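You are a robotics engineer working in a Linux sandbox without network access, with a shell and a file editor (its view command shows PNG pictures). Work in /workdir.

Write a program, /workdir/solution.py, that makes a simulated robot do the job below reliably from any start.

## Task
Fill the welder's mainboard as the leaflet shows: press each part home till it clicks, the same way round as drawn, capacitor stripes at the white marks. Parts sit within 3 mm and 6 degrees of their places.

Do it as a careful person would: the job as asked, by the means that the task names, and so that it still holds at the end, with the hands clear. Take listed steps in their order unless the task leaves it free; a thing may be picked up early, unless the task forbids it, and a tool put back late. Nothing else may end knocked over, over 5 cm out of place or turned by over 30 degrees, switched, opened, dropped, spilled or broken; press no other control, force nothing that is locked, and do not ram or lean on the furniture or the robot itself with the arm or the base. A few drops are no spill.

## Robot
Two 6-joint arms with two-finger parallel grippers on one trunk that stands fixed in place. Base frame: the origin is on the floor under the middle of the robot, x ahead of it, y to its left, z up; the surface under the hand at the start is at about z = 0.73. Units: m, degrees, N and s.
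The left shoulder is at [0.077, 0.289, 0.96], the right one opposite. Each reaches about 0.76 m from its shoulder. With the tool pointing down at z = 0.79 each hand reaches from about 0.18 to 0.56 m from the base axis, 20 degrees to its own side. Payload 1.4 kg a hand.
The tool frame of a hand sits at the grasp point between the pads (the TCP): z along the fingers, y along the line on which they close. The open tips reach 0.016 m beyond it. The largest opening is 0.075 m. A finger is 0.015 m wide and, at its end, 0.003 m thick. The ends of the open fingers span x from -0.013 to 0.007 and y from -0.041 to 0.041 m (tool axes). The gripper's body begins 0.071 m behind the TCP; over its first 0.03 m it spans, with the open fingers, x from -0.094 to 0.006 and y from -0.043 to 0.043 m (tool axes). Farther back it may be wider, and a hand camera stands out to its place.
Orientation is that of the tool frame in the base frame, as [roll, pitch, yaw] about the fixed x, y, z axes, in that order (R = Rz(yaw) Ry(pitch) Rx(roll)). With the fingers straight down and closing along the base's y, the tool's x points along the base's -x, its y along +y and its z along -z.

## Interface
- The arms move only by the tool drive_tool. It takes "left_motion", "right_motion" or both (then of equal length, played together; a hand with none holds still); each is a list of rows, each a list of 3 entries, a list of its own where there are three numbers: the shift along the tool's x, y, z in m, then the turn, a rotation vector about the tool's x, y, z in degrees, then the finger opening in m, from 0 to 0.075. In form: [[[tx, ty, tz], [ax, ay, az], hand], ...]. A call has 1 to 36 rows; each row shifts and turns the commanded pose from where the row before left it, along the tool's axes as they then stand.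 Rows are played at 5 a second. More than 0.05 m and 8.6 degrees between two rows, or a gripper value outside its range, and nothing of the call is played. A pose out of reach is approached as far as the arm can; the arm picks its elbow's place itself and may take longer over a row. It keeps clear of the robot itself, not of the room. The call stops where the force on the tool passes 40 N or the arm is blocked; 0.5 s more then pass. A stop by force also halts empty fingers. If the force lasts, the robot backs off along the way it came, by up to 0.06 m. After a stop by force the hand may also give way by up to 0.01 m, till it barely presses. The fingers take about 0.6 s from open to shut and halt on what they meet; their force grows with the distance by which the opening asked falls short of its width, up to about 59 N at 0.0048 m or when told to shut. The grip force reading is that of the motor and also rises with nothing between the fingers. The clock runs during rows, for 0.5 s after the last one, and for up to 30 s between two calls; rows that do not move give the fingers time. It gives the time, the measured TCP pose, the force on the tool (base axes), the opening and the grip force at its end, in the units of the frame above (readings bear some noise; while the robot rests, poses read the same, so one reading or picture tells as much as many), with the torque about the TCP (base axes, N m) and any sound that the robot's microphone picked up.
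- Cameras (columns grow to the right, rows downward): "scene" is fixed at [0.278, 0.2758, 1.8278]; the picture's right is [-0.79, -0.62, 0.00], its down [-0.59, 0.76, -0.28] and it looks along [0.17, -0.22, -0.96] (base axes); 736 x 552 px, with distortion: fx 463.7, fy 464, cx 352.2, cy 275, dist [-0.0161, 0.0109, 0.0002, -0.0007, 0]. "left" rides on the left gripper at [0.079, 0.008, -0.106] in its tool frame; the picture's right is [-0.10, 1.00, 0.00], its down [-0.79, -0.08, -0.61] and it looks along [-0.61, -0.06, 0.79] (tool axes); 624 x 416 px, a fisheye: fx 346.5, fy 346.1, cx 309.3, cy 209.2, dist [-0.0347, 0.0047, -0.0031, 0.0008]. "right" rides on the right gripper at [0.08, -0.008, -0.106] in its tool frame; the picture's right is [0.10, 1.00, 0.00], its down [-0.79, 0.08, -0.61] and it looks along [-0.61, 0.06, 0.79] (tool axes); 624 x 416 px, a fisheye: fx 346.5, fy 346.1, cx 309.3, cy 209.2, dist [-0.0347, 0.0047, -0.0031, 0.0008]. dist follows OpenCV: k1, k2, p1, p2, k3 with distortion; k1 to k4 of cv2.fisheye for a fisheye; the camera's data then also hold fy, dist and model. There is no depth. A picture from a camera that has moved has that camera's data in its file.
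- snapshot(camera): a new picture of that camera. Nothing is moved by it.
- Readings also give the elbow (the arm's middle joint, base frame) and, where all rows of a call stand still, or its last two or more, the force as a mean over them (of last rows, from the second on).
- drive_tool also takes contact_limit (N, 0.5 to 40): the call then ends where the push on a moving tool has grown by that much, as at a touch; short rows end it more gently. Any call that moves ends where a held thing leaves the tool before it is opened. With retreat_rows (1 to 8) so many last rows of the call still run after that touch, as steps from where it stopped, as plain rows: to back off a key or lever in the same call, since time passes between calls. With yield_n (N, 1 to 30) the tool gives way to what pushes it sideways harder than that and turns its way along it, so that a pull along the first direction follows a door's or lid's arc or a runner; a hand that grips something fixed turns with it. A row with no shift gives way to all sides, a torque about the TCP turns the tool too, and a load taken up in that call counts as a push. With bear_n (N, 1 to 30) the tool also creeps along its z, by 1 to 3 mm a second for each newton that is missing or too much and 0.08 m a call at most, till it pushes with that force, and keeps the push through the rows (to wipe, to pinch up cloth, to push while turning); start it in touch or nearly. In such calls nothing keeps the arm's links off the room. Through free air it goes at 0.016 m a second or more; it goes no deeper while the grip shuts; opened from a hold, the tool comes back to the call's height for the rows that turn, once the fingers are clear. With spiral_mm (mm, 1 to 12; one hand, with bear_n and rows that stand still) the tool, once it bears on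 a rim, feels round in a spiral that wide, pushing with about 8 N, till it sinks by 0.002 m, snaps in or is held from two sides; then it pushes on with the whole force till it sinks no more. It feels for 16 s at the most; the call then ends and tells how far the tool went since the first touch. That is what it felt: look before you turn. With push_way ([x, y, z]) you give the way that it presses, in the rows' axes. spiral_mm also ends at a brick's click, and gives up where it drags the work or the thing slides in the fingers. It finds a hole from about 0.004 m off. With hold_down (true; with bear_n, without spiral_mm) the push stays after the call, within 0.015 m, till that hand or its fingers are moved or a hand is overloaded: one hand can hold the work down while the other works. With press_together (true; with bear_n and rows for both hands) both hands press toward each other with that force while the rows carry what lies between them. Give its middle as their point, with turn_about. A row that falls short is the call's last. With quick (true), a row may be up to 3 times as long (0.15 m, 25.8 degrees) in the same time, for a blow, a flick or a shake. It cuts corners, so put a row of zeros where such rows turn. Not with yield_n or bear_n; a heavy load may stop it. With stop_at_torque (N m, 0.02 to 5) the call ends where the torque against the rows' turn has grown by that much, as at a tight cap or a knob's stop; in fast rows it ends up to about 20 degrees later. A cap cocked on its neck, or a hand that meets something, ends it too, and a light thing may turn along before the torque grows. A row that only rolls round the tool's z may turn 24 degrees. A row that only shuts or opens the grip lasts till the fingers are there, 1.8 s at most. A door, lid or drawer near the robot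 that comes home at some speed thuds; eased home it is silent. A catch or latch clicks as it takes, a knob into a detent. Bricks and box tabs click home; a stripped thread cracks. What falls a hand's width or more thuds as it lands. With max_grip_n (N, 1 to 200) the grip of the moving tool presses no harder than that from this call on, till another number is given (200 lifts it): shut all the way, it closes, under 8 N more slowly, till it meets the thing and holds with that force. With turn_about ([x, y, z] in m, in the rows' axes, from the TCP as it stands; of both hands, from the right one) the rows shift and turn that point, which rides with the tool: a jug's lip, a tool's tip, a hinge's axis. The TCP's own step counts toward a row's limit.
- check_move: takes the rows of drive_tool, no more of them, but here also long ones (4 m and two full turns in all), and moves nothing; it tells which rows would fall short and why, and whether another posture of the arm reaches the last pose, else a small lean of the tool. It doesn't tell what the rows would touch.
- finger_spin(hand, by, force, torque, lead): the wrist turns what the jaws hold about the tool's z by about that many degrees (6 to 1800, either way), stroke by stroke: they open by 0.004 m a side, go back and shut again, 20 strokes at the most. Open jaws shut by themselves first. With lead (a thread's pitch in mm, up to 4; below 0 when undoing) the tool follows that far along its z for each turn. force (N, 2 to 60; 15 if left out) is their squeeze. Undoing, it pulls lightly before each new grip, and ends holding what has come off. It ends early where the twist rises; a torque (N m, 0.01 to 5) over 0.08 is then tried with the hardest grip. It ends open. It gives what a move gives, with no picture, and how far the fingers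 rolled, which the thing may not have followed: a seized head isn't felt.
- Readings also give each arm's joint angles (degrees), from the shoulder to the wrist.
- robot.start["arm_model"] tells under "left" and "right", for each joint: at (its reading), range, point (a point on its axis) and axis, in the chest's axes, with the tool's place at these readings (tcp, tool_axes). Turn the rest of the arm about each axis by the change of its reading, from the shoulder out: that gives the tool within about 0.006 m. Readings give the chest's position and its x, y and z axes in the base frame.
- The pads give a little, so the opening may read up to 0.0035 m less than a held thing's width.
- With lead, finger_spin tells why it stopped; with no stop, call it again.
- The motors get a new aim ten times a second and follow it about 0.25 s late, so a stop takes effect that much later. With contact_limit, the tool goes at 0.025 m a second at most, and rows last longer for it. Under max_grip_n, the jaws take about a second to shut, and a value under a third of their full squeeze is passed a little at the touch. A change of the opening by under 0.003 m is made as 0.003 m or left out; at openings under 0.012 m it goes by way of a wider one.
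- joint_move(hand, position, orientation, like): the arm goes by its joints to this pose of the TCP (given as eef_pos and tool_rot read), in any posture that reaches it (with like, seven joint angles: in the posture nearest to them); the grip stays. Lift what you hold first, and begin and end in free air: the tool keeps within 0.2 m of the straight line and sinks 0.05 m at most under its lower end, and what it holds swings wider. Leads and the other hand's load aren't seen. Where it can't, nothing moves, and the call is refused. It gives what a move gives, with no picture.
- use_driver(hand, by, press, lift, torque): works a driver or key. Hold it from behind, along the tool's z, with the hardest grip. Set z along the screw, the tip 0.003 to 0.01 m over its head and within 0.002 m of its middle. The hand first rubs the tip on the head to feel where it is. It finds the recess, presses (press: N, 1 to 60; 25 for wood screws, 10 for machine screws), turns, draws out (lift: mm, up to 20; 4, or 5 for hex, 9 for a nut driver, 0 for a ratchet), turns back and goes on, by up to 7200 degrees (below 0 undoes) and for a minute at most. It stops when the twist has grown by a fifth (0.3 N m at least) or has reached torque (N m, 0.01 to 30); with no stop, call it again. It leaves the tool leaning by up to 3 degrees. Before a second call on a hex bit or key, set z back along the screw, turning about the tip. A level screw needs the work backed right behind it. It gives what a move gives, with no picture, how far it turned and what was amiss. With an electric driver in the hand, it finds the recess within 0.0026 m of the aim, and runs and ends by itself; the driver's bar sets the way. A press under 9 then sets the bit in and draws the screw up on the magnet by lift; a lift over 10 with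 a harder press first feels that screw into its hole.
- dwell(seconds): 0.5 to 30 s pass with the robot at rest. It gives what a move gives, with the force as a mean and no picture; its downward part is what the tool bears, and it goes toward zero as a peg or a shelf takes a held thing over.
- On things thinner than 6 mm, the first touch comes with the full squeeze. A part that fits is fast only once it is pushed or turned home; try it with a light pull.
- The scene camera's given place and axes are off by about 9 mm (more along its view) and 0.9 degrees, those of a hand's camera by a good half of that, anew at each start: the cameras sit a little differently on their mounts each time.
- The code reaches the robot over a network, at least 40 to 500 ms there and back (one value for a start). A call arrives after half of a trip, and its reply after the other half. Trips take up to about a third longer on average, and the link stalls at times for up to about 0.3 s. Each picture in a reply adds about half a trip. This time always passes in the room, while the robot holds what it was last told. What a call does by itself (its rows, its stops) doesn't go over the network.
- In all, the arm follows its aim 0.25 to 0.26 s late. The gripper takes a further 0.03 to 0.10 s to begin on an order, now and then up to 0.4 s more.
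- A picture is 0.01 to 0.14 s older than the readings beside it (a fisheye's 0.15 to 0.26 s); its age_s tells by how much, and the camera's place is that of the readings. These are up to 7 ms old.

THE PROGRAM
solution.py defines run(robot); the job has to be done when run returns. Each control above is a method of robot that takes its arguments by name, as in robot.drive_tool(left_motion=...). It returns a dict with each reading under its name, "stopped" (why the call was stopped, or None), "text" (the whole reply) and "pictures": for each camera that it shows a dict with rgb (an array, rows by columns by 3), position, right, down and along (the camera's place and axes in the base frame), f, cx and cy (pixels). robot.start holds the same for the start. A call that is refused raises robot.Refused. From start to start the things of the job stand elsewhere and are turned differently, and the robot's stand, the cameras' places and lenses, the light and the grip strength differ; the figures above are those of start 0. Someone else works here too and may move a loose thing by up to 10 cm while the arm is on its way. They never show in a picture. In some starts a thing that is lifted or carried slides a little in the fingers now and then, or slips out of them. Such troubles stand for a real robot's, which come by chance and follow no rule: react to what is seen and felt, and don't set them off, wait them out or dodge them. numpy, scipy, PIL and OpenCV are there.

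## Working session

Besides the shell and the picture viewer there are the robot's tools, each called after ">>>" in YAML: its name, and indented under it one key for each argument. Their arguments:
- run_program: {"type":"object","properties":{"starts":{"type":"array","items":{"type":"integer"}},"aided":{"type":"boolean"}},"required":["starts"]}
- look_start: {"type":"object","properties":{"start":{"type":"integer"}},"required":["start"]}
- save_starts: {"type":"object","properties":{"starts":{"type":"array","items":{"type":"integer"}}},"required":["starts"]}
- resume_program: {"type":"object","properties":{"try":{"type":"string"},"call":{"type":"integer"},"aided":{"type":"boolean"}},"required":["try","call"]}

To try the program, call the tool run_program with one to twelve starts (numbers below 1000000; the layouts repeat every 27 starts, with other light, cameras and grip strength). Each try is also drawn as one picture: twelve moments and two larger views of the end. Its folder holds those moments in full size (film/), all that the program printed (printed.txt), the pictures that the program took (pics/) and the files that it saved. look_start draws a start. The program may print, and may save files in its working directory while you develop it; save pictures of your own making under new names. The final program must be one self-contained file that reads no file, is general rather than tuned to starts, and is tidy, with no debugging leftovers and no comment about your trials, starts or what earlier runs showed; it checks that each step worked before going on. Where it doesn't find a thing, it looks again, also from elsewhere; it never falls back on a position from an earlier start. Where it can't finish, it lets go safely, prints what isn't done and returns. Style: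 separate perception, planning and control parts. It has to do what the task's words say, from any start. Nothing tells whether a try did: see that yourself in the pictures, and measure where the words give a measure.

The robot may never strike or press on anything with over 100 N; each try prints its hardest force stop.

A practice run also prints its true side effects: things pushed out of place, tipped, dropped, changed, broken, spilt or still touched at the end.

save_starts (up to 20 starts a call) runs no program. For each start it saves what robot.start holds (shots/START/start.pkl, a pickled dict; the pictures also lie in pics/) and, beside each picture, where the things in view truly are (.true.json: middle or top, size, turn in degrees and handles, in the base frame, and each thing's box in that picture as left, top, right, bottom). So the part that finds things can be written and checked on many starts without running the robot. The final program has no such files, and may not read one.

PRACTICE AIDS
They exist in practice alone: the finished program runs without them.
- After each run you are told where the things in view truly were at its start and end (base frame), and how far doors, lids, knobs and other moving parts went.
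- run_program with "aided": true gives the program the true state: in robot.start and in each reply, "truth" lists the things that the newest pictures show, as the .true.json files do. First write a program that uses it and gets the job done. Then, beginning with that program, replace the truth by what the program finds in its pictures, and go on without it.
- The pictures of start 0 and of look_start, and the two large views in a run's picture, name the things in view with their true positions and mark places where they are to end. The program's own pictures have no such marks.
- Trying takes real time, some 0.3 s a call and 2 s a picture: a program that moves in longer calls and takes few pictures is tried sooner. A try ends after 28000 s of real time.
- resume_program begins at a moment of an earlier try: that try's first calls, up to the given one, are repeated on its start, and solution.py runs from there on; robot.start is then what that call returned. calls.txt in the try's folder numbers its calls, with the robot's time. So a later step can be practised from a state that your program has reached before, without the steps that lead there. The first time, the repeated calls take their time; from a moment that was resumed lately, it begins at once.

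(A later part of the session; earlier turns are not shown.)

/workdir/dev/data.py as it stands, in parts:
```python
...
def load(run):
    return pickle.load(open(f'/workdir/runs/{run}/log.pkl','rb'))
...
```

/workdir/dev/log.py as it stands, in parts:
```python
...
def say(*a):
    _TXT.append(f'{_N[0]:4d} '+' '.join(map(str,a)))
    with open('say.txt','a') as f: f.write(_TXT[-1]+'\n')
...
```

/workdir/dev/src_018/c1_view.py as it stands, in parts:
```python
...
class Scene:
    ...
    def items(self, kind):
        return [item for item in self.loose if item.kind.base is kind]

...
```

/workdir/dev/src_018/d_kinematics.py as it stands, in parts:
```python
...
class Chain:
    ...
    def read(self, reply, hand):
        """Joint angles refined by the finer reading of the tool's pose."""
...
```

```bash
cd /workdir; python3 - <<'E'
import pickle,numpy as np
np.set_printoptions(suppress=True,precision=3,linewidth=200)
st,L=pickle.load(open('/workdir/runs/019_start57/log.pkl','rb'))
for tag,n,k in L:
    if tag=='layout':
        for kind,f in k['loose']:
            if kind==1: print(n,f[:3,3],np.degrees(np.arctan2(f[1,0],f[0,0])))
    if tag=='down' and k['kind']=='cover' and n<180:
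        f=k['frame'];print(n,f[:3,3],np.degrees(np.arctan2(f[1,0],f[0,0])))
    if tag=='call' and 702<=n<=720:
        r=k['reply']
        print(n,k['name'],r.get('stopped'),r.get('left_eef_pos'),r.get('left_tool_rot'),r.get('left_joint angles'),r.get('left_force'))
        if n in(703,704,705,709,): print(r['text'][:900]); print(k['args'])
E
```

```text
35 [0.519 0.457 0.728] -85.90913063906149
103 [0.518 0.458 0.725] 3.846265779869546
105 [0.519 0.457 0.727] 3.969139056930121
169 [0.362 0.28  0.726] -90.1631319787696
171 [0.361 0.28  0.727] -90.32082366543415
702 drive_tool None [0.462, 0.1523, 0.7721] [176.3, 22.6, 177.6] [22.6, 38.7, 0.0, 102.8, 18.4, 101.1, 18.9] [0.2, -2.1, 27.3]
703 drive_tool None [0.4606, 0.1519, 0.7712] [175.9, 22.4, 177.3] [22.8, 38.8, 0.0, 102.9, 18.5, 101.4, 18.9] [-1.1, 0.2, 32.9]
clock: 1389.0
left_eef_pos: [0.4606, 0.1519, 0.7712]
left_tool_rot: [175.9, 22.4, 177.3]
left_force: [-1.1, 0.2, 32.9]
left_ft_torque: [0.42, 0.12, 0.11]
left_opening: 0.0533
left_finger_force: 49.9
left_joint angles: [22.8, 38.8, 0.0, 102.9, 18.5, 101.4, 18.9]
left_elbow: [0.2311, 0.2281, 1.1659]
right_eef_pos: [0.306, -0.4688, 0.9588]
right_tool_rot: [-179.7, -7.2, -178.6]
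right_force: [-0.5, 0.1, -0.5]
right_ft_torque: [0.0, 0.01, 0.03]
right_opening: 0.0
right_finger_force: 38.3
right_joint angles: [-28.1, 19.6, 0.0, 88.0, 78.6, 93.8, -29.4]
right_elbow: [0.1561, -0.351, 1.209]
left joints allow a turn about the tool's z of: [140.0, -100.0]
chest position: [-0.0006, -0.0003, 0.96]
chest axes: [[1.0, 0.0, 0.0005], [0.0, 1.0, 0.0002], [-0.0005, -0.0002, 1.0]]
stops so far: 6
{'left_motion': [[[-0.0009, -0.0004, 0.0014], [-0.07, -0.11, -0.02], 0.0], [[0.005, 0.0009, 0.0034], [-0.2, 0.86, 0.13], 0.0], [[0.0038, 0.0008, 0.0016], [-0.16, 0.71, 0.1], 0.0], [[0.0038, 0.0007, 0.0017], [-0.15, 0.72, 0.1], 0.0], [[0.0037, 0.0008, 0.0017], [-0.16, 0.71, 0.1], 0.0], [[0.0038, 0.0007, 0.0017], [-0.15, 0.71, 0.1], 0.0], [[-0.0, 0.0, -0.0], [-0.0, 0.0, -0.0], 0.0]]}
704 drive_tool None [0.4841, 0.1413, 0.801] [177.8, 24.2, 178.1] [22.5, 38.3, 0.0, 95.9, 23.7, 100.4, 19.0] [-8.5, 2.6, 1.3]
clock: 1391.7
left_eef_pos: [0.4841, 0.1413, 0.801]
left_tool_rot: [177.8, 24.2, 178.1]
left_force: [-8.5, 2.6, 1.3]
left_ft_torque: [0.0, -0.13, 0.09]
left_opening: 0.0533
left_finger_force: 50.2
left_joint angles: [22.5, 38.3, 0.0, 95.9, 23.7, 100.4, 19.0]
left_elbow: [0.23, 0.23, 1.1671]
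right_eef_pos: [0.306, -0.4688, 0.9588]
right_tool_rot: [-179.7, -7.3, -178.6]
right_force: [0.2, -0.3, -0.6]
right_ft_torque: [0.0, 0.02, -0.03]
right_opening: 0.0
right_finger_force: 38.4
right_joint angles: [-28.1, 19.6, 0.0, 88.0, 78.6, 93.8, -29.4]
right_elbow: [0.1561, -0.351, 1.209]
left joints allow a turn about the tool's z of: [140.0, -100.0]
chest position: [-0.0002, -0.0001, 0.96]
chest axes: [[1.0, 0.0, 0.0], [0.0, 1.0, 0.0], [0.0, 0.0, 1.0]]
stops so far: 6
{'left_motion': [[[-0.0017, -0.002, -0.0063], [0.69, 1.01, 0.4], 0.0], [[-0.0049, -0.0011, -0.0007], [0.33, 0.02, -0.12], 0.0], [[-0.0057, -0.0011, -0.0017], [0.23, -0.33, -0.15], 0.0], [[-0.0056, -0.0012, -0.0017], [0.23, -0.31, -0.13], 0.0], [[-0.0055, -0.0011, -0.0016], [0.23, -0.27, -0.13], 0.0], [[-0.0053, -0.001, -0.0017], [0.22, -0.24, -0.12], 0.0], [[-0.0, -0.0, -0.0], [-0.0, 0.0, 0.0], 0.0]]}
705 drive_tool None [0.45, 0.1516, 0.7954] [174.4, 26.5, 175.7] [24.5, 32.0, 0.0, 109.0, 15.7, 104.1, 18.6] [7.0, -2.3, -3.1]
clock: 1394.0
left_eef_pos: [0.45, 0.1516, 0.7954]
left_tool_rot: [174.4, 26.5, 175.7]
left_force: [7.0, -2.3, -3.1]
left_ft_torque: [-0.03, 0.18, 0.07]
left_opening: 0.0533
left_finger_force: 50.0
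left_joint angles: [24.5, 32.0, 0.0, 109.0, 15.7, 104.1, 18.6]
left_elbow: [0.205, 0.2341, 1.184]
right_eef_pos: [0.306, -0.4688, 0.9588]
right_tool_rot: [-179.7, -7.3, -178.6]
right_force: [-0.4, -0.5, -0.1]
right_ft_torque: [0.0, 0.01, 0.04]
right_opening: 0.0
right_finger_force: 38.2
right_joint angles: [-28.1, 19.6, 0.0, 88.0, 78.6, 93.8, -29.4]
right_elbow: [0.1561, -0.351, 1.209]
left joints allow a turn about the tool's z of: [140.0, -100.0]
chest position: [-0.0002, -0.0001, 0.96]
chest axes: [[1.0, 0.0, 0.0], [0.0, 1.0, 0.0], [0.0, 0.0, 1.0]]
stops so far: 6
{'left_motion': [[[-0.0159, -0.002, -0.0313], [-1.19, -5.41, 0.41], 0.0], [[0.0063, 0.0015, 0.0003], [-0.36, -0.6, 0.32], 0.0], [[0.0072, 0.0016, 0.0014], [-0.29, -0.21, 0.27], 0.0], [[0.0073, 0.0015, 0.0014], [-0.3, -0.2, 0.29], 0.0], [[0.0074, 0.0016, 0.0015], [-0.31, -0.19, 0.31], 0.0], [[0.0073, 0.0016, 0.0015], [-0.31, -0.18, 0.34], 0.0], [[0.0, 0.0, 0.0], [-0.0, -0.0, -0.0], 0.0]]}
706 drive_tool None [0.4482, 0.1507, 0.8036] [175.6, 23.1, 176.0] [23.8, 32.3, 0.0, 105.2, 22.0, 101.8, 18.6] [-6.4, 2.8, -0.1]
707 drive_tool None [0.4991, 0.1286, 0.8996] [-178.2, 42.1, 179.4] [24.7, 21.3, 0.0, 105.1, 13.5, 104.2, 18.2] [4.5, -2.3, -0.6]
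708 snapshot None None None None None
709 drive_tool None [0.3985, 0.2589, 0.9017] [-174.5, 44.5, -178.8] [6.0, -8.8, 0.0, 140.4, 3.6, 89.5, 5.1] [5.1, -1.6, -0.2]
clock: 1403.7
left_eef_pos: [0.3985, 0.2589, 0.9017]
left_tool_rot: [-174.5, 44.5, -178.8]
left_force: [5.1, -1.6, -0.2]
left_mean force: [5.27, -1.94, 0.02]
left_ft_torque: [-0.02, 0.05, 0.12]
left_opening: 0.0533
left_finger_force: 49.8
left_joint angles: [6.0, -8.8, 0.0, 140.4, 3.6, 89.5, 5.1]
left_elbow: [0.0399, 0.3019, 1.221]
right_eef_pos: [0.306, -0.4688, 0.9588]
right_tool_rot: [-179.7, -7.3, -178.6]
right_force: [-0.1, 0.6, 0.5]
right_mean force: [-0.13, 0.22, -0.12]
right_ft_torque: [0.02, 0.05, 0.01]
right_opening: 0.0
right_finger_force: 39.4
right_joint angles: [-28.1, 19.6, 0.0, 88.0, 78.6, 93.8, -29.4]
right_elbow: [0.1561, -0.351, 1.209]
left joints allow a turn about the tool's z of: [130.0, -120.0]
chest position: [-0.0002, -0.0001, 0.96]
chest axes: [[1.0, 0.0, 0.0], [0.0, 1.0, 0.0], [0.0, 0.0, 1.0]]
stops so far: 6
{'left_motion': [[[-0.027, -0.003, -0.0248], [1.54, -6.05, -0.9], 0.0], [[-0.0294, -0.0041, -0.0217], [1.54, -6.06, -0.9], 0.0], [[-0.0315, -0.005, -0.0183], [1.55, -6.05, -0.9], 0.0], [[0.0109, 0.0109, -0.0058], [0.03, 1.39, 0.16], 0.0], [[0.0175, 0.0164, -0.0064], [-0.18, 2.08, 0.11], 0.0], [[0.0227, 0.0209, -0.0074], [-0.24, 2.67, 0.15], 0.0], [[0.0257, 0.0233, -0.0069], [-0.25, 2.98, 0.17], 0.0], [[0.026, 0.0232, -0.0056], [-0.26, 2.97, 0.16], 0.0], [[0.0235, 0.0206, -0.0037], [-0.23, 2.66, 0.15], 0.0], [[0.0184, 0.0159, -0.002], [-0.18, 2.07, 0.11], 0.0], [[0.0117, 0.0101, -0.0008], [-0.11, 1.32, 0.08], 0.0], [[-0.0, 0.0, -0.0], [-0.0, -0.0, -0.0], 0.0], [[-0.0, 0.0, -0.0], [-0.0, -0.0, -0.0], 0.0], [[-0.0, 0.0, -0.0], [-0.0, -0.0, -0.0], 0.0]]}
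710 snapshot None None None None None
711 drive_tool None [0.4351, 0.2542, 0.8242] [-174.0, 44.8, -176.7] [6.6, 12.3, 0.0, 141.5, -18.9, 91.1, 7.0] [-4.7, 0.9, 1.2]
712 drive_tool None [0.424, 0.2521, 0.8309] [-173.8, 44.5, -176.8] [7.1, 9.0, 0.0, 143.2, -17.1, 91.0, 7.3] [-1.3, -1.3, 1.1]
713 drive_tool None [0.4149, 0.2535, 0.8249] [-174.3, 42.7, -177.3] [7.0, 8.8, 0.0, 144.0, -15.9, 90.9, 7.1] [-5.3, -0.8, 0.9]
714 drive_tool None [0.4475, 0.2469, 0.8326] [-171.6, 49.4, -175.0] [7.4, 12.6, 0.0, 142.5, -25.0, 91.2, 8.1] [-5.0, 1.1, 0.6]
715 drive_tool None [0.4421, 0.2497, 0.8103] [-173.6, 45.1, -176.5] [7.2, 16.5, 0.0, 140.8, -22.8, 91.2, 7.5] [-5.5, 0.2, 1.3]
716 drive_tool None [0.4875, 0.228, 0.8757] [-162.5, 60.8, -167.9] [8.9, 12.5, 0.0, 140.9, -35.6, 91.0, 10.0] [1.7, 0.1, -0.1]
717 drive_tool None [0.5154, 0.2125, 0.9748] [-125.2, 76.1, -133.4] [10.2, 5.8, 0.0, 140.9, -48.7, 91.1, 11.6] [4.9, 0.8, -1.5]
718 drive_tool None [0.5138, 0.2095, 1.0681] [-50.5, 74.4, -60.9] [10.6, -0.2, 0.0, 141.8, -61.5, 91.2, 12.0] [5.2, 0.9, -0.1]
719 joint_move None [0.5135, 0.2084, 1.0716] [-47.9, 73.8, -58.5] [10.7, -0.1, 0.0, 141.8, -62.5, 91.2, 11.9] [1.3, 0.6, -0.5]
720 dwell None [0.5136, 0.2086, 1.0716] [-47.9, 73.8, -58.5] [10.7, -0.1, 0.0, 141.8, -62.5, 91.2, 11.9] [-0.5, -0.5, -0.8]
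```

```bash
cd /workdir; awk '$1<=99' runs/019_start57/say.txt | grep "look\|search\|missing\|PLAN" | cut -c1-220; python3 - <<'E'
import glob,re,collections
C=collections.defaultdict(collections.Counter)
for f in sorted(glob.glob('/workdir/runs/01[5789]_start*/say.txt')):
    lab=None; prev=''
    L=open(f).read().split('\n')
    for i,l in enumerate(L):
        if ' PLAN ' in l: lab=l.split('PLAN ')[1].split(' left')[0].split(' right')[0]
        if 'heard  snap' in l:
            for m in L[i+1:i+4]:
                t=m.split()
                if t[1][0]=='F' or t[1] in('sweep','touch'):
                    C[lab][t[1]+('!' if '!!' in L[i+1] else '')]+=1;break
        if 'out of step' in l:
            v=[abs(float(x)) for x in re.findall(r'-?[\d.]+',l.split('step')[1])]
            if max(v)>3: print(f.split('/')[3],lab,l,'|',L[i-1][:80])
for k,v in C.items(): print(k,dict(v))
E
```

```text
  35 missing {}
  35 PLAN F1 left tilt 10 side -1 cost 0.0 [0.402 0.362 0.729] 
  37 look True True [] [-1.  -0.1  0.7 -0.1  0.1 -0.4] 0.93
  64 PLAN F2 left tilt 15 side -1 cost 1.5 [0.521 0.285 0.729] 
  66 look True True [] [-0.1  0.4  1.4 -0.1  0.1  1.4] 0.94
  93 search left (0.46, 0.05, 0.94, 0, 5) []
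  97 search left (0.33, 0.08, 0.95, 0, 0) []
  99 search left (0.43, 0.2, 0.95, -25, 8) [('cover', array([0.52 , 0.455, 0.726]), 5, 0.96)]
  99 PLAN F1 F2 left tilt 20 side -1 cost 0.0 [0.52  0.455 0.726] Traceback (most recent call last):
  File "<stdin>", line 11, in <module>
IndexError: list index out of range
```

```bash
cd /workdir; python3 - <<'E'
import glob,re,collections
C=collections.defaultdict(collections.Counter)
for f in sorted(glob.glob('/workdir/runs/01[5789]_start*/say.txt')):
    lab=None; prev=''
    L=[l for l in open(f).read().split('\n') if len(l.split())>1]
    for i,l in enumerate(L):
        if ' PLAN ' in l: lab=l.split('PLAN ')[1].split(' left')[0].split(' right')[0]
        if 'heard  snap' in l:
            for m in L[i+1:i+4]:
                t=m.split()
                if t[1][0]=='F' or t[1] in('sweep','touch'):
                    C[lab][t[1]+('!' if '!!' in L[i+1] else '')]+=1;break
        if 'out of step' in l:
            v=[abs(float(x)) for x in re.findall(r'-?[\d.]+',l.split('step')[1])]
            if max(v)>3: print(f.split('/')[3],lab,l,'|',L[i-1][:80])
for k,v in C.items(): print(k,dict(v))
E
grep -h "heard" runs/01[789]_start*/say.txt | cut -c6- | sort | uniq -c; grep -h '!!' runs/01[789]_start*/say.txt | cut -c6- | sed 's/row [0-9]*//' | cut -c1-150| sort | uniq -c
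```

```text
017_start15 Q1  412 out of step [-0.  -1.4  3.  -3.1 -0.1  0. ] |  411 out of step [-0.  -2.1  1.6 -2.4  0.2  0.1]
017_start7 None   32 out of step [ 0.  -2.4  3.3 -0.8  0.1 -0.2] |   15 out of step [ 0.2 -0.7  0.5  2.3  0.2  0.3]
019_start44 None   24 out of step [ 0.3  1.8 -3.4  1.6  0.1  0.1] |  682 RESULT C1 0
019_start57 F1 F2  709 out of step [-1.2 11.1 -4.7 14.6  2.9 -3. ] |  708 RESULT F1 F2 put back
019_start57 F1 F2  711 out of step [-1.9  6.1  1.2 14.1  1.7 -3.6] |  709 out of step [-1.2 11.1 -4.7 14.6  2.9 -3. ]
019_start57 F1 F2  712 out of step [-2.4  5.4  0.6 15.2  0.8 -3.9] |  711 out of step [-1.9  6.1  1.2 14.1  1.7 -3.6]
019_start57 F1 F2  713 out of step [-2.3  5.7 -0.8 15.2  0.7 -3.7] |  712 out of step [-2.4  5.4  0.6 15.2  0.8 -3.9]
F1 {'F6': 26, 'F13': 18, 'F28': 1}
F2 {'F13': 17, 'F6': 25, 'F28': 1, 'F19': 2, 'F30': 1}
F1 F2 {'F19': 26, 'F13': 18, 'F28': 1}
D1 {'F19': 32, 'F13': 3}
K2 {'F25': 28, 'F19': 2, 'F24': 5}
X1 {'F19': 32, 'F13': 3}
X2 {'F19': 24, 'F13': 11}
C5 {'F19': 31, 'F19!': 1, 'F13': 3}
C6 {'F19': 27, 'F13': 8}
Q1 {'F19': 16, 'F13': 16, 'F30!': 1}
Q2 {'F19': 17, 'F13': 17}
G1 {'F13': 31, 'F6': 4}
G2 {'F13': 33}
C2 {'F19': 19, 'F13': 8, 'F19!': 6}
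C1 {'F19': 21, 'F13': 4, 'F19!': 6}
K1 {'F25': 30, 'F19': 2, 'F25!': 2}
C3 {'F13': 7, 'F19!': 20, 'F19': 1}
T1 {'F19': 9, 'F13': 5, 'F19!': 13, 'F26!': 1}
L1 {'F19': 3, 'F22': 1, 'F30!': 1, 'F25!': 21, 'F19!': 1}
C4 {'F13': 4, 'F19!': 20, 'F13!': 1}
    513 heard  snap
      1 heard  thud
     12 !! stopped in  (left hand): the arm was blocked (hand on something outside); the commanded pose is now the measured one []
     57 !! stopped in  (left hand): the arm was blocked; the commanded pose is now the measured one []
      4 !! stopped in  (left hand): the force on the tool passed its limit at 40 N (the readings are from after the stop); the commanded pose is now the measu
      1 !! stopped in  (left hand): the held thing left the tool; the commanded pose is now the measured one []
     52 !! stopped in  (right hand): the arm was blocked; the commanded pose is now the measured one []
      1 !! stopped in  (right hand): the force on the tool passed its limit at 40 N (the readings are from after the stop); the commanded pose is now the meas
      1 !! stopped in  (right hand): the held thing left the tool; the commanded pose is now the measured one []
```

```bash
cd /workdir; for x in "55 C5" "55 L1" "35 K1" "35 F1" "35 F2" "54 F2" "56 F1.F2" "58 Q1" ; do set -- $x; echo "=== $x"; awk "/PLAN $2 (left|right)/{p=1} /RESULT $2 [0-9]/{print; exit} p" runs/019_start$1/say.txt | grep -v "hover\|down\|aim \|F2[568]\|F30\|F19" | cut -c1-150; done
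```

```text
=== 55 C5
 267 PLAN C5 right tilt 35 side 1 cost 1.6 [ 0.436 -0.236  0.721] 
 269 look True True [] [-2.3  0.6  1.9 -0.3 -2.1 -0.9] 0.92
 275 shut 39.1 40.0 [ 0.3 -0.6  0.2 -0.5 -0.8 -0.2]
 285 touch  [-2.5 -4.8  4. ] [-10.9   2.3  -0.2]   
 288 sweep  [27.7 30.4  0.3] [-7.8  0.7 -3.3] b0.60 p0.62 0.1  
 289 end    [28.3 30.   0.4] [-8.1  0.8 -3. ] b0.62 p0.61 0.1  
 299 touch  [-5.7 -8.5  4.6] [-10.4   2.2  -0.1]   
 302 sweep  [ 0.1 -0.3  3.8] [-10.7   2.5   0.1] b0.67 p0.59 0.2  
 303 F6     [-0.5 -1.   2.4] [-0.1 -0.2  0.1]   F3.2
 304 F13    [-0.7 -3.  -0.7] [-0.3 -0.3  0.3]   F16.7
 305 heard  snap
 306 RESULT C5 1
=== 55 L1
 505 PLAN L1 right tilt 35 side 1 cost 1.2 [ 0.56  -0.291  0.726] 
 507 look True True [] [ 0.1 -1.9  1.8  1.1  0.2 -0.9] 0.59
 515 shut 36.0 37.0 [ 1.  -0.2  1.1 -0.   0.2 -0. ]
 518 regrasp b0.85 p0.80 -15.3 SLIP [ -4.2  -0.9 -15.3  -0.    9.4   0.5]
 518 RESULT L1 put back
 529 PLAN L1 right tilt 40 side -1 cost 3.5 [ 0.561 -0.28   0.724] 
 531 look True True [] [-2.7  0.7  3.1  0.5 -1.6  0.9] 0.6
 539 shut 35.9 37.0 [ 0.   0.5  0.8 -0.5  0.1 -0.1]
 549 touch  [ 4.3 -5.4  2.2] [-10.2  -5.7  -0.1]   
 552 sweep  [-0.8 -0.4  0.8] [-10.1  -4.7  -0.8] b0.73 p0.84 0.9  
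 553 F6     [0.4 0.3 0.7] [-0.1  0.2  0.1]   F2.4
 554 F13    [ 1.4 -1.6 -3.4] [-0.5 -0.   0.1]   F16.7
 555 !! stopped in row 7 (right hand): the arm was blocked; the commanded pose is now the measured one []
 556 heard  snap
 556 !! stopped in row 7 (right hand): the arm was blocked; the commanded pose is now the measured one []
 557 RESULT L1 0
=== 35 K1
 244 PLAN K1 left tilt 25 side -1 cost 1.5 [0.608 0.303 0.729] 
 246 look True False [] [0. 0. 0. 0. 0. 0.] 0.9
 252 shut 29.6 30.0 [-0.   0.4 -1.   0.   1.4  0. ]
 261 touch  [ 2.  -7.4 -0.8] [-9.5 -4.6  0. ]   
 264 sweep  [ 0.8  5.1 -3.5] [-8.1 -5.8  0. ] b0.75 p0.54 -2.2  
 265 end    [ 0.7  5.1 -3. ] [-8.  -6.  -0.1] b0.76 p0.53 -2.1  
 274 touch  [ 4.3 -9.7 -0.2] [-9.4 -5.1 -0. ]   
 277 sweep  [ 0.7  5.4 -3.9] [-7.9 -8.6 -1.7] b0.76 p0.45 -2.1  
 278 end    [ 0.7  5.5 -3.6] [-7.8 -8.7 -1.8] b0.75 p0.44 -2.1  
 287 touch  [ 1.4 -4.5 -1. ] [-9.2 -4.7 -0.2]   
 290 sweep  [ 0.4  5.9 -3. ] [-7.5 -7.6 -1.9] b0.76 p0.58 -2.1  
 291 end    [ 0.6  6.  -2.8] [-7.5 -7.7 -2.2] b0.75 p0.59 -2.1  
 292 RESULT K1 put back
 302 PLAN K1 left tilt 20 side -1 cost 1.5 [0.479 0.279 0.729] 
 304 look True True [] [-6.1 -0.7 -1.  -0.2  1.2 -1.5] 0.94
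 310 shut 29.3 30.0 [-1.2  0.7 -0.4 -0.1  0.3 -0. ]
 321 touch  [ 3.  -5.4  4.6] [-8.6 -4.5  0.1]   
 324 sweep  [-0.5 -0.9  4.2] [-8.7 -4.9  0. ] b0.77 p0.76 1.1  
 325 F6     [ 0.6 -1.6  2.6] [-0.2  0.   0. ]   F4.0
 326 F13    [ 1.6 -3.3  1.9] [-0.4  0.1 -0.1]   F17.5
 328 heard  snap
 329 RESULT K1 0
=== 35 F1
  33 PLAN F1 left tilt 10 side -1 cost 0.0 [0.389 0.187 0.733] 
  35 look True True [] [ 0.  -0.4  0.4  0.   0.2 -0.5] 0.86
  42 shut 36.9 38.0 [ 0.6 -1.  -0.3  0.4 -0.2  0. ]
  53 touch  [ 3.9 -2.6  1.4] [-1.   8.8 -0.2]   
  56 sweep  [ 3.  -1.8  1.4] [-1.4  8.4 -0.2] b0.83 p0.59 -0.2  
  59 sweep  [ 2.5 -2.1  1.5] [-2.   8.7 -0.7] b0.84 p0.60 -0.2  
  60 F6     [ 3.  -1.9  5.3] [0.1 0.5 0. ]   F5.4
  61 F13    [ 3.7 -3.5  5.1] [-0.1  0.5 -0.2]   F18.3
  64 !! stopped in row 6 (left hand): the arm was blocked (hand on something outside); the commanded pose is now the measured one []
  67 !! stopped in row 4 (left hand): the arm was blocked (hand on something outside); the commanded pose is now the measured one []
  69 end    [ 1.1 -1.9  4.2] [ 3.9  4.3 -0. ] b0.84 p0.62 -0.2  
  70 out of step [ 0.3  0.2 -2.   0.8  0.1  0.1]
  81 touch  [ 5.9 -2.7  1. ] [-0.4  8.6 -0.3]   
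  84 sweep  [ 3.1 -1.8  1.4] [-1.   8.4 -0.2] b0.84 p0.59 -0.1  
  87 sweep  [ 2.4 -2.   1.5] [-1.4  8.4 -0.5] b0.84 p0.59 -0.2  
  88 F6     [ 3.  -1.8  5.9] [0.3 0.7 0. ]   F4.6
  89 F13    [ 3.9 -3.5  5.4] [ 0.   0.7 -0.2]   F18.0
  92 !! stopped in row 6 (left hand): the arm was blocked (hand on something outside); the commanded pose is now the measured one []
  95 !! stopped in row 4 (left hand): the arm was blocked (hand on something outside); the commanded pose is now the measured one []
  97 end    [ 1.  -1.9  4.1] [ 4.   4.4 -0.1] b0.83 p0.62 -0.2  
  98 out of step [ 0.2 -0.1 -1.8  0.7  0.  -0. ]
 108 touch  [ 1.7 -1.6  1.4] [-1.   8.3  0.1]   
 111 sweep  [ 3.  -1.9  1.4] [-1.2  8.  -0.4] b0.84 p0.57 -0.2  
 114 sweep  [ 2.5 -2.1  1.5] [-1.2  7.9 -0.5] b0.84 p0.58 -0.2  
 115 heard  snap
 115 F6     [ 1.6 -2.   1.7] [-0.2  0.3 -0.1]  SNAP F3.5
 116 RESULT F1 2
=== 35 F2
 118 PLAN F2 left tilt 25 side -1 cost 1.5 [0.496 0.314 0.733] 
 120 look True True [] [ 1.1  0.1 -1.9  0.   0.  -0.7] 0.96
 126 shut 36.9 38.0 [-1.1 -1.3  0.8 -0.3 -0.1  0. ]
 137 touch  [ 2.6 -2.9  4.3] [-0.5  8.7  0.1]   
 140 sweep  [-2.9 -2.9  2.8] [-0.8  9.6 -1.1] b0.81 p0.60 0.3  
 141 end    [-3.  -3.   2.8] [-0.8  9.6 -1.2] b0.81 p0.60 0.3  
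 150 touch  [ 3.4 -2.9  3.3] [-0.5  8.7  0.1]   
 153 sweep  [-2.2 -2.7  2.9] [-0.8  9.2 -1.3] b0.81 p0.55 0.3  
 156 sweep  [-2.4 -2.9  2.7] [-1.1  9.3 -1.5] b0.82 p0.59 0.3  
 157 heard  snap
 157 F6     [-1.  -2.5  2.2] [ 0.4  0.4 -0.3]  SNAP F2.0
 158 RESULT F2 1
=== 54 F2
  97 PLAN F2 left tilt 0 side 0 cost 1.0 [0.435 0.245 0.73 ] DETOUR fuse h96 -> fuse [0.44 0.28] h91 t0
  99 look True True [] [-0.4  0.9  0.3 -0.1  0.1 -0.1] 0.79
 105 shut 9.0 10.0 [ 2.5 -0.6  0.6  0.1 -0.3  0.2]
 115 PLAN F2 left tilt 10 side -1 cost 0.0 [0.44  0.278 0.73 ] 
 117 look True True [] [-0.3  3.4  0.7  0.   0.2 -0.8] 0.89
 123 shut 36.8 38.0 [-1.2  0.5  0.7 -0.2  0.  -0.8]
 134 touch  [ 2.8 -0.7  1.9] [-0.   8.3  0.2]   
 137 sweep  [ 2.7 -1.4 -0.4] [-0.5 10.1 -2.4] b0.77 p0.51 -0.1  
 140 sweep  [ 2.  -1.7 -0.2] [-1.  10.  -2.4] b0.77 p0.54 -0.1  
 141 F6     [ 3.9 -0.6  4.5] [ 1.   0.3 -1.6]   F5.6
 142 F13    [ 4.9 -2.3  2.4] [ 0.7  0.3 -1.9]   F17.9
 150 end    [ 2.1 -1.3  2.3] [ 1.8  4.6 -2.1] b0.78 p0.62 -0.1  
 159 touch  [ 4.5 -3.7  4.1] [-0.2  8.6  0. ]   
 162 sweep  [ 2.4 -1.3 -0.3] [-0.3 10.1 -1.9] b0.77 p0.53 -0.0  
 165 sweep  [ 1.9 -1.7 -0.3] [-1.  10.2 -2.4] b0.77 p0.54 -0.1  
 166 F6     [ 4.  -0.6  4.6] [ 0.8  0.4 -1.8]   F5.7
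 167 F13    [ 5.2 -2.2  2.4] [ 0.5  0.4 -2. ]   F17.4
 175 end    [ 2.  -1.2  1.9] [ 1.7  5.1 -1.9] b0.77 p0.60 -0.1  
 184 touch  [ 1.5 -1.2  3.2] [-0.4  8.6  0.1]   
 187 sweep  [-0.9 -1.5  1.6] [-0.7 10.2 -2.3] b0.77 p0.58 -0.1  
 188 heard  snap
 188 F6     [-0.4 -0.9  1. ] [ 0.3  0.4 -0.9]  SNAP F2.8
 189 RESULT F2 2
=== 56 F1.F2
  95 PLAN F1 F2 left tilt 20 side -1 cost 0.0 [0.352 0.493 0.735] 
  97 look True True [] [ 2.   0.6 -1.6 -1.  -1.   0. ] 0.9
 106 shut 55.4 56.0 [ 0.7 -1.8  0.2 -0.5 -0.3 -0.1]
 116 touch  [ 3.7 -0.   5.1] [3.4 2.8 0.2]   
 119 sweep  [1.9 0.6 4.7] [ 3.4  3.3 -0.2] b0.74 p0.83 0.4  
 122 sweep  [-6.8  0.8  4.9] [ 3.2  4.  -0.7] b0.76 p0.83 0.3  
 123 end    [-7.   0.7  5. ] [ 3.1  4.  -0.6] b0.76 p0.82 0.3  
 132 touch  [ 3.2 -4.7  1.9] [3.  3.8 0.1]   
 135 sweep  [-0.6 -1.7  0.5] [ 2.9  4.2 -0.6] b0.73 p0.66 0.4  
 136 F6     [ 0.3 -2.1 -0.1] [ 0.3  0.1 -0.3]   F7.1
 137 F13    [ 1.6 -3.2 -2.3] [ 0.1  0.1 -0.5]   F16.0
 138 heard  snap
 139 RESULT F1 F2 1
=== 58 Q1
 331 PLAN Q1 right tilt 30 side -1 cost 1.0 [ 0.445 -0.25   0.725] 
 333 look True True [] [-1.9  2.   0.5 -0.   0.4  0.8] 0.97
 344 shut 31.0 32.0 [ 0.3 -1.4  0.2 -0.7 -0.6 -0.3]
 354 touch  [ 6.4 -3.9 17.8] [13.2  6.  -0.1]   
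 357 sweep  [-14.2   3.8  21.6] [13.8  9.2 -1.4] b0.63 p0.71 -0.1  
 358 end    [-14.5   3.8  21.6] [13.8  9.3 -1. ] b0.62 p0.72 -0.1  
 368 touch  [ 6.4 -8.1 17.3] [12.2  5.3 -0.4]   
 371 sweep  [-0.3  1.8 19.3] [12.5  5.7 -2. ] b0.64 p0.77 -0.1  
 372 F6     [-0.6  1.1 19.9] [ 0.2 -0.1  0.5]   F5.8
 373 F13    [ 0.8 -0.4 18.3] [-0.  -0.4  0.5]   F17.2
 374 heard  snap
 375 RESULT Q1 1
```

```bash
cd /workdir; python3 - <<'E'
import glob,re,collections
import numpy as np
D=collections.defaultdict(list)
for f in sorted(glob.glob('/workdir/runs/01[5789]_start*/say.txt')):
    L=[l for l in open(f).read().split('\n') if len(l.split())>1]
    for i,l in enumerate(L):
        if ' PLAN ' in l: lab=l.split('PLAN ')[1].split(' left')[0].split(' right')[0]
        t=l.split()
        if re.fullmatch(r'F\d+',t[1]) and '!!' not in L[i-1] and re.fullmatch(r'F-?[\d.]+',t[-1]):
            D[t[1]].append((float(t[-1][1:]),f.split('/')[3],lab,t[0]))
for k,v in D.items(): print(k,len(v),sorted(v)[:5])
E
python3 - <<'E'
import pickle,numpy as np,glob
# force after relax etc: print vertical force of calls following blocked stops
st,L=pickle.load(open('/workdir/runs/019_start60/log.pkl','rb'))
for tag,n,k in L:
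    if tag=='call' and k['name']=='drive_tool' and 560<n<622:
        r=k['reply']; print(n,len(k['args'].get('left_motion',[])),r['left_force'],r['left_eef_pos'],r['stopped'],'snap' in r['text'])
E
```

```text
F6 798 [(-1.1, '015_start8', 'F2', '115'), (-1.0, '015_start8', 'F2', '101'), (-1.0, '015_start8', 'F2', '89'), (-0.1, '015_start9', 'Q1', '465'), (0.1, '015_start6', 'Q1', '444')]
F13 731 [(12.0, '017_start15', 'Q1', '405'), (12.6, '015_start5', 'C4', '722'), (12.6, '017_start11', 'C1', '665'), (12.9, '015_start13', 'Q1', '396'), (13.5, '015_start7', 'C3', '733')]
F19 410 [(19.0, '019_start58', 'Q1', '374'), (19.4, '015_start10', 'C5', '388'), (20.2, '015_start15', 'C2', '733'), (20.3, '017_start5', 'C1', '661'), (20.4, '017_start7', 'Q1', '396')]
F25 112 [(24.8, '015_start15', 'K1', '267'), (25.4, '015_start13', 'F1', '55'), (25.7, '015_start13', 'F2', '101'), (25.7, '015_start15', 'F2', '83'), (26.1, '015_start13', 'K1', '249')]
F28 41 [(-3.1, '019_start57', 'F1 F2', '705'), (19.9, '015_start16', 'F2', '101'), (22.0, '018_start31', 'F1 F2', '310'), (22.9, '015_start15', 'F2', '123'), (23.1, '017_start10', 'F1 F2', '145')]
F30 52 [(-0.1, '019_start57', 'F1 F2', '706'), (28.2, '017_start10', 'F2', '93'), (28.3, '017_start18', 'F2', '203'), (28.3, '018_start31', 'F1 F2', '239'), (28.6, '017_start5', 'F2', '89')]
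F24 6 [(26.4, '015_start6', 'K2', '186'), (27.0, '015_start13', 'K2', '221'), (27.4, '015_start9', 'K2', '162'), (27.7, '015_start10', 'K2', '181'), (28.4, '015_start12', 'K2', '164')]
F29 1 [(28.3, '015_start13', 'F1', '57')]
F22 4 [(23.3, '015_start13', 'Q1', '399'), (24.2, '015_start7', 'L1', '487'), (26.7, '015_start7', 'L1', '486'), (26.9, '015_start13', 'Q1', '398')]
F26 30 [(1.3, '019_start57', 'F1 F2', '704'), (27.3, '018_start33', 'F1 F2', '134'), (27.3, '019_start35', 'F1', '93'), (27.3, '019_start57', 'F1 F2', '284'), (27.5, '018_start15', 'F1 F2', '126')]
562 10 [7.2, -5.0, 4.0] [0.593, 0.0528, 0.8009] None False
563 7 [-5.0, 0.4, 15.5] [0.5912, 0.054, 0.7939] None False
564 7 [-0.6, -0.1, 2.6] [0.5917, 0.0522, 0.7943] stopped in row 7 (left hand): the arm was blocked; the commanded pose is now the measured one True
565 2 [-3.3, 1.7, 1.0] [0.5922, 0.0519, 0.7957] None False
566 2 [-3.8, 0.3, 0.4] [0.5923, 0.052, 0.7957] None False
567 8 [0.4, -0.2, -3.6] [0.5908, 0.0535, 0.8392] None False
570 20 [0.7, 0.5, 2.3] [0.4997, 0.4088, 0.8148] None False
572 10 [7.6, 1.4, -1.4] [0.5021, 0.4065, 0.8089] None False
574 8 [0.8, -0.4, 3.4] [0.5007, 0.4063, 0.7664] None False
576 2 [0.7, -0.4, 3.1] [0.5021, 0.4066, 0.7672] None False
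577 12 [-0.4, -1.7, -4.1] [0.5019, 0.4059, 0.8667] None False
578 14 [-11.5, 5.0, -1.2] [0.5902, 0.1021, 0.8656] None False
580 7 [-11.8, 4.3, -1.0] [0.5927, 0.1042, 0.8265] None False
582 6 [-14.7, 5.0, -0.8] [0.594, 0.1059, 0.8171] None False
584 4 [-9.1, 3.2, 0.1] [0.5935, 0.1068, 0.8136] None False
585 7 [-7.3, 2.8, 0.4] [0.5918, 0.1076, 0.8071] None False
586 4 [1.9, -1.9, 5.1] [0.5919, 0.1065, 0.8045] None False
587 7 [-7.6, -0.5, 3.1] [0.6004, 0.1077, 0.8041] None False
589 10 [7.5, -3.2, 4.8] [0.5952, 0.1052, 0.8041] None False
590 7 [-2.0, -0.6, 13.7] [0.5937, 0.1071, 0.795] None True
591 5 [-3.2, -0.1, 1.3] [0.5952, 0.1061, 0.799] None False
592 2 [1.5, -0.6, 0.2] [0.5951, 0.1054, 0.7994] None False
593 7 [-1.1, 0.4, -4.9] [0.5964, 0.1055, 0.8444] None False
594 22 [1.9, 0.3, 2.6] [0.5842, 0.5051, 0.8166] None False
596 5 [10.6, 4.5, -1.9] [0.5842, 0.501, 0.807] None False
598 4 [-1.2, -0.6, 2.5] [0.5832, 0.5005, 0.8038] None False
599 8 [0.1, 0.7, 2.4] [0.5842, 0.502, 0.7742] None False
601 4 [-3.0, -2.2, 1.9] [0.5847, 0.5008, 0.7675] None False
602 4 [-2.6, -0.2, 1.2] [0.5819, 0.5016, 0.7669] None False
603 2 [-1.3, -0.9, 1.5] [0.5815, 0.5018, 0.7668] None False
604 12 [-0.2, 0.4, -3.9] [0.5784, 0.4999, 0.8615] None False
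605 16 [-12.0, 3.8, -1.9] [0.5905, 0.1584, 0.865] None False
607 7 [-14.8, 3.2, -1.0] [0.5926, 0.1578, 0.8241] None False
609 6 [0.7, -1.1, 2.4] [0.591, 0.1585, 0.8111] None False
611 4 [-6.0, 0.7, 1.5] [0.5915, 0.1591, 0.8066] None False
612 7 [-2.8, 0.3, 2.1] [0.591, 0.1589, 0.8031] None False
613 4 [9.3, -1.0, 8.4] [0.5905, 0.1574, 0.8019] None False
614 7 [-18.3, 2.8, 2.4] [0.5978, 0.1594, 0.8017] None False
616 10 [8.1, -3.1, 4.1] [0.5932, 0.1569, 0.8019] None False
617 7 [-0.1, -2.0, 16.1] [0.5917, 0.1592, 0.7957] None False
618 7 [-0.9, -0.3, 21.3] [0.5877, 0.1589, 0.7889] None True
619 6 [2.2, -1.3, 1.9] [0.5929, 0.1577, 0.7967] None False
620 2 [1.8, -1.1, 0.2] [0.5931, 0.1581, 0.7968] None False
621 8 [-0.1, 0.2, -4.2] [0.5951, 0.1581, 0.8475] None False
```

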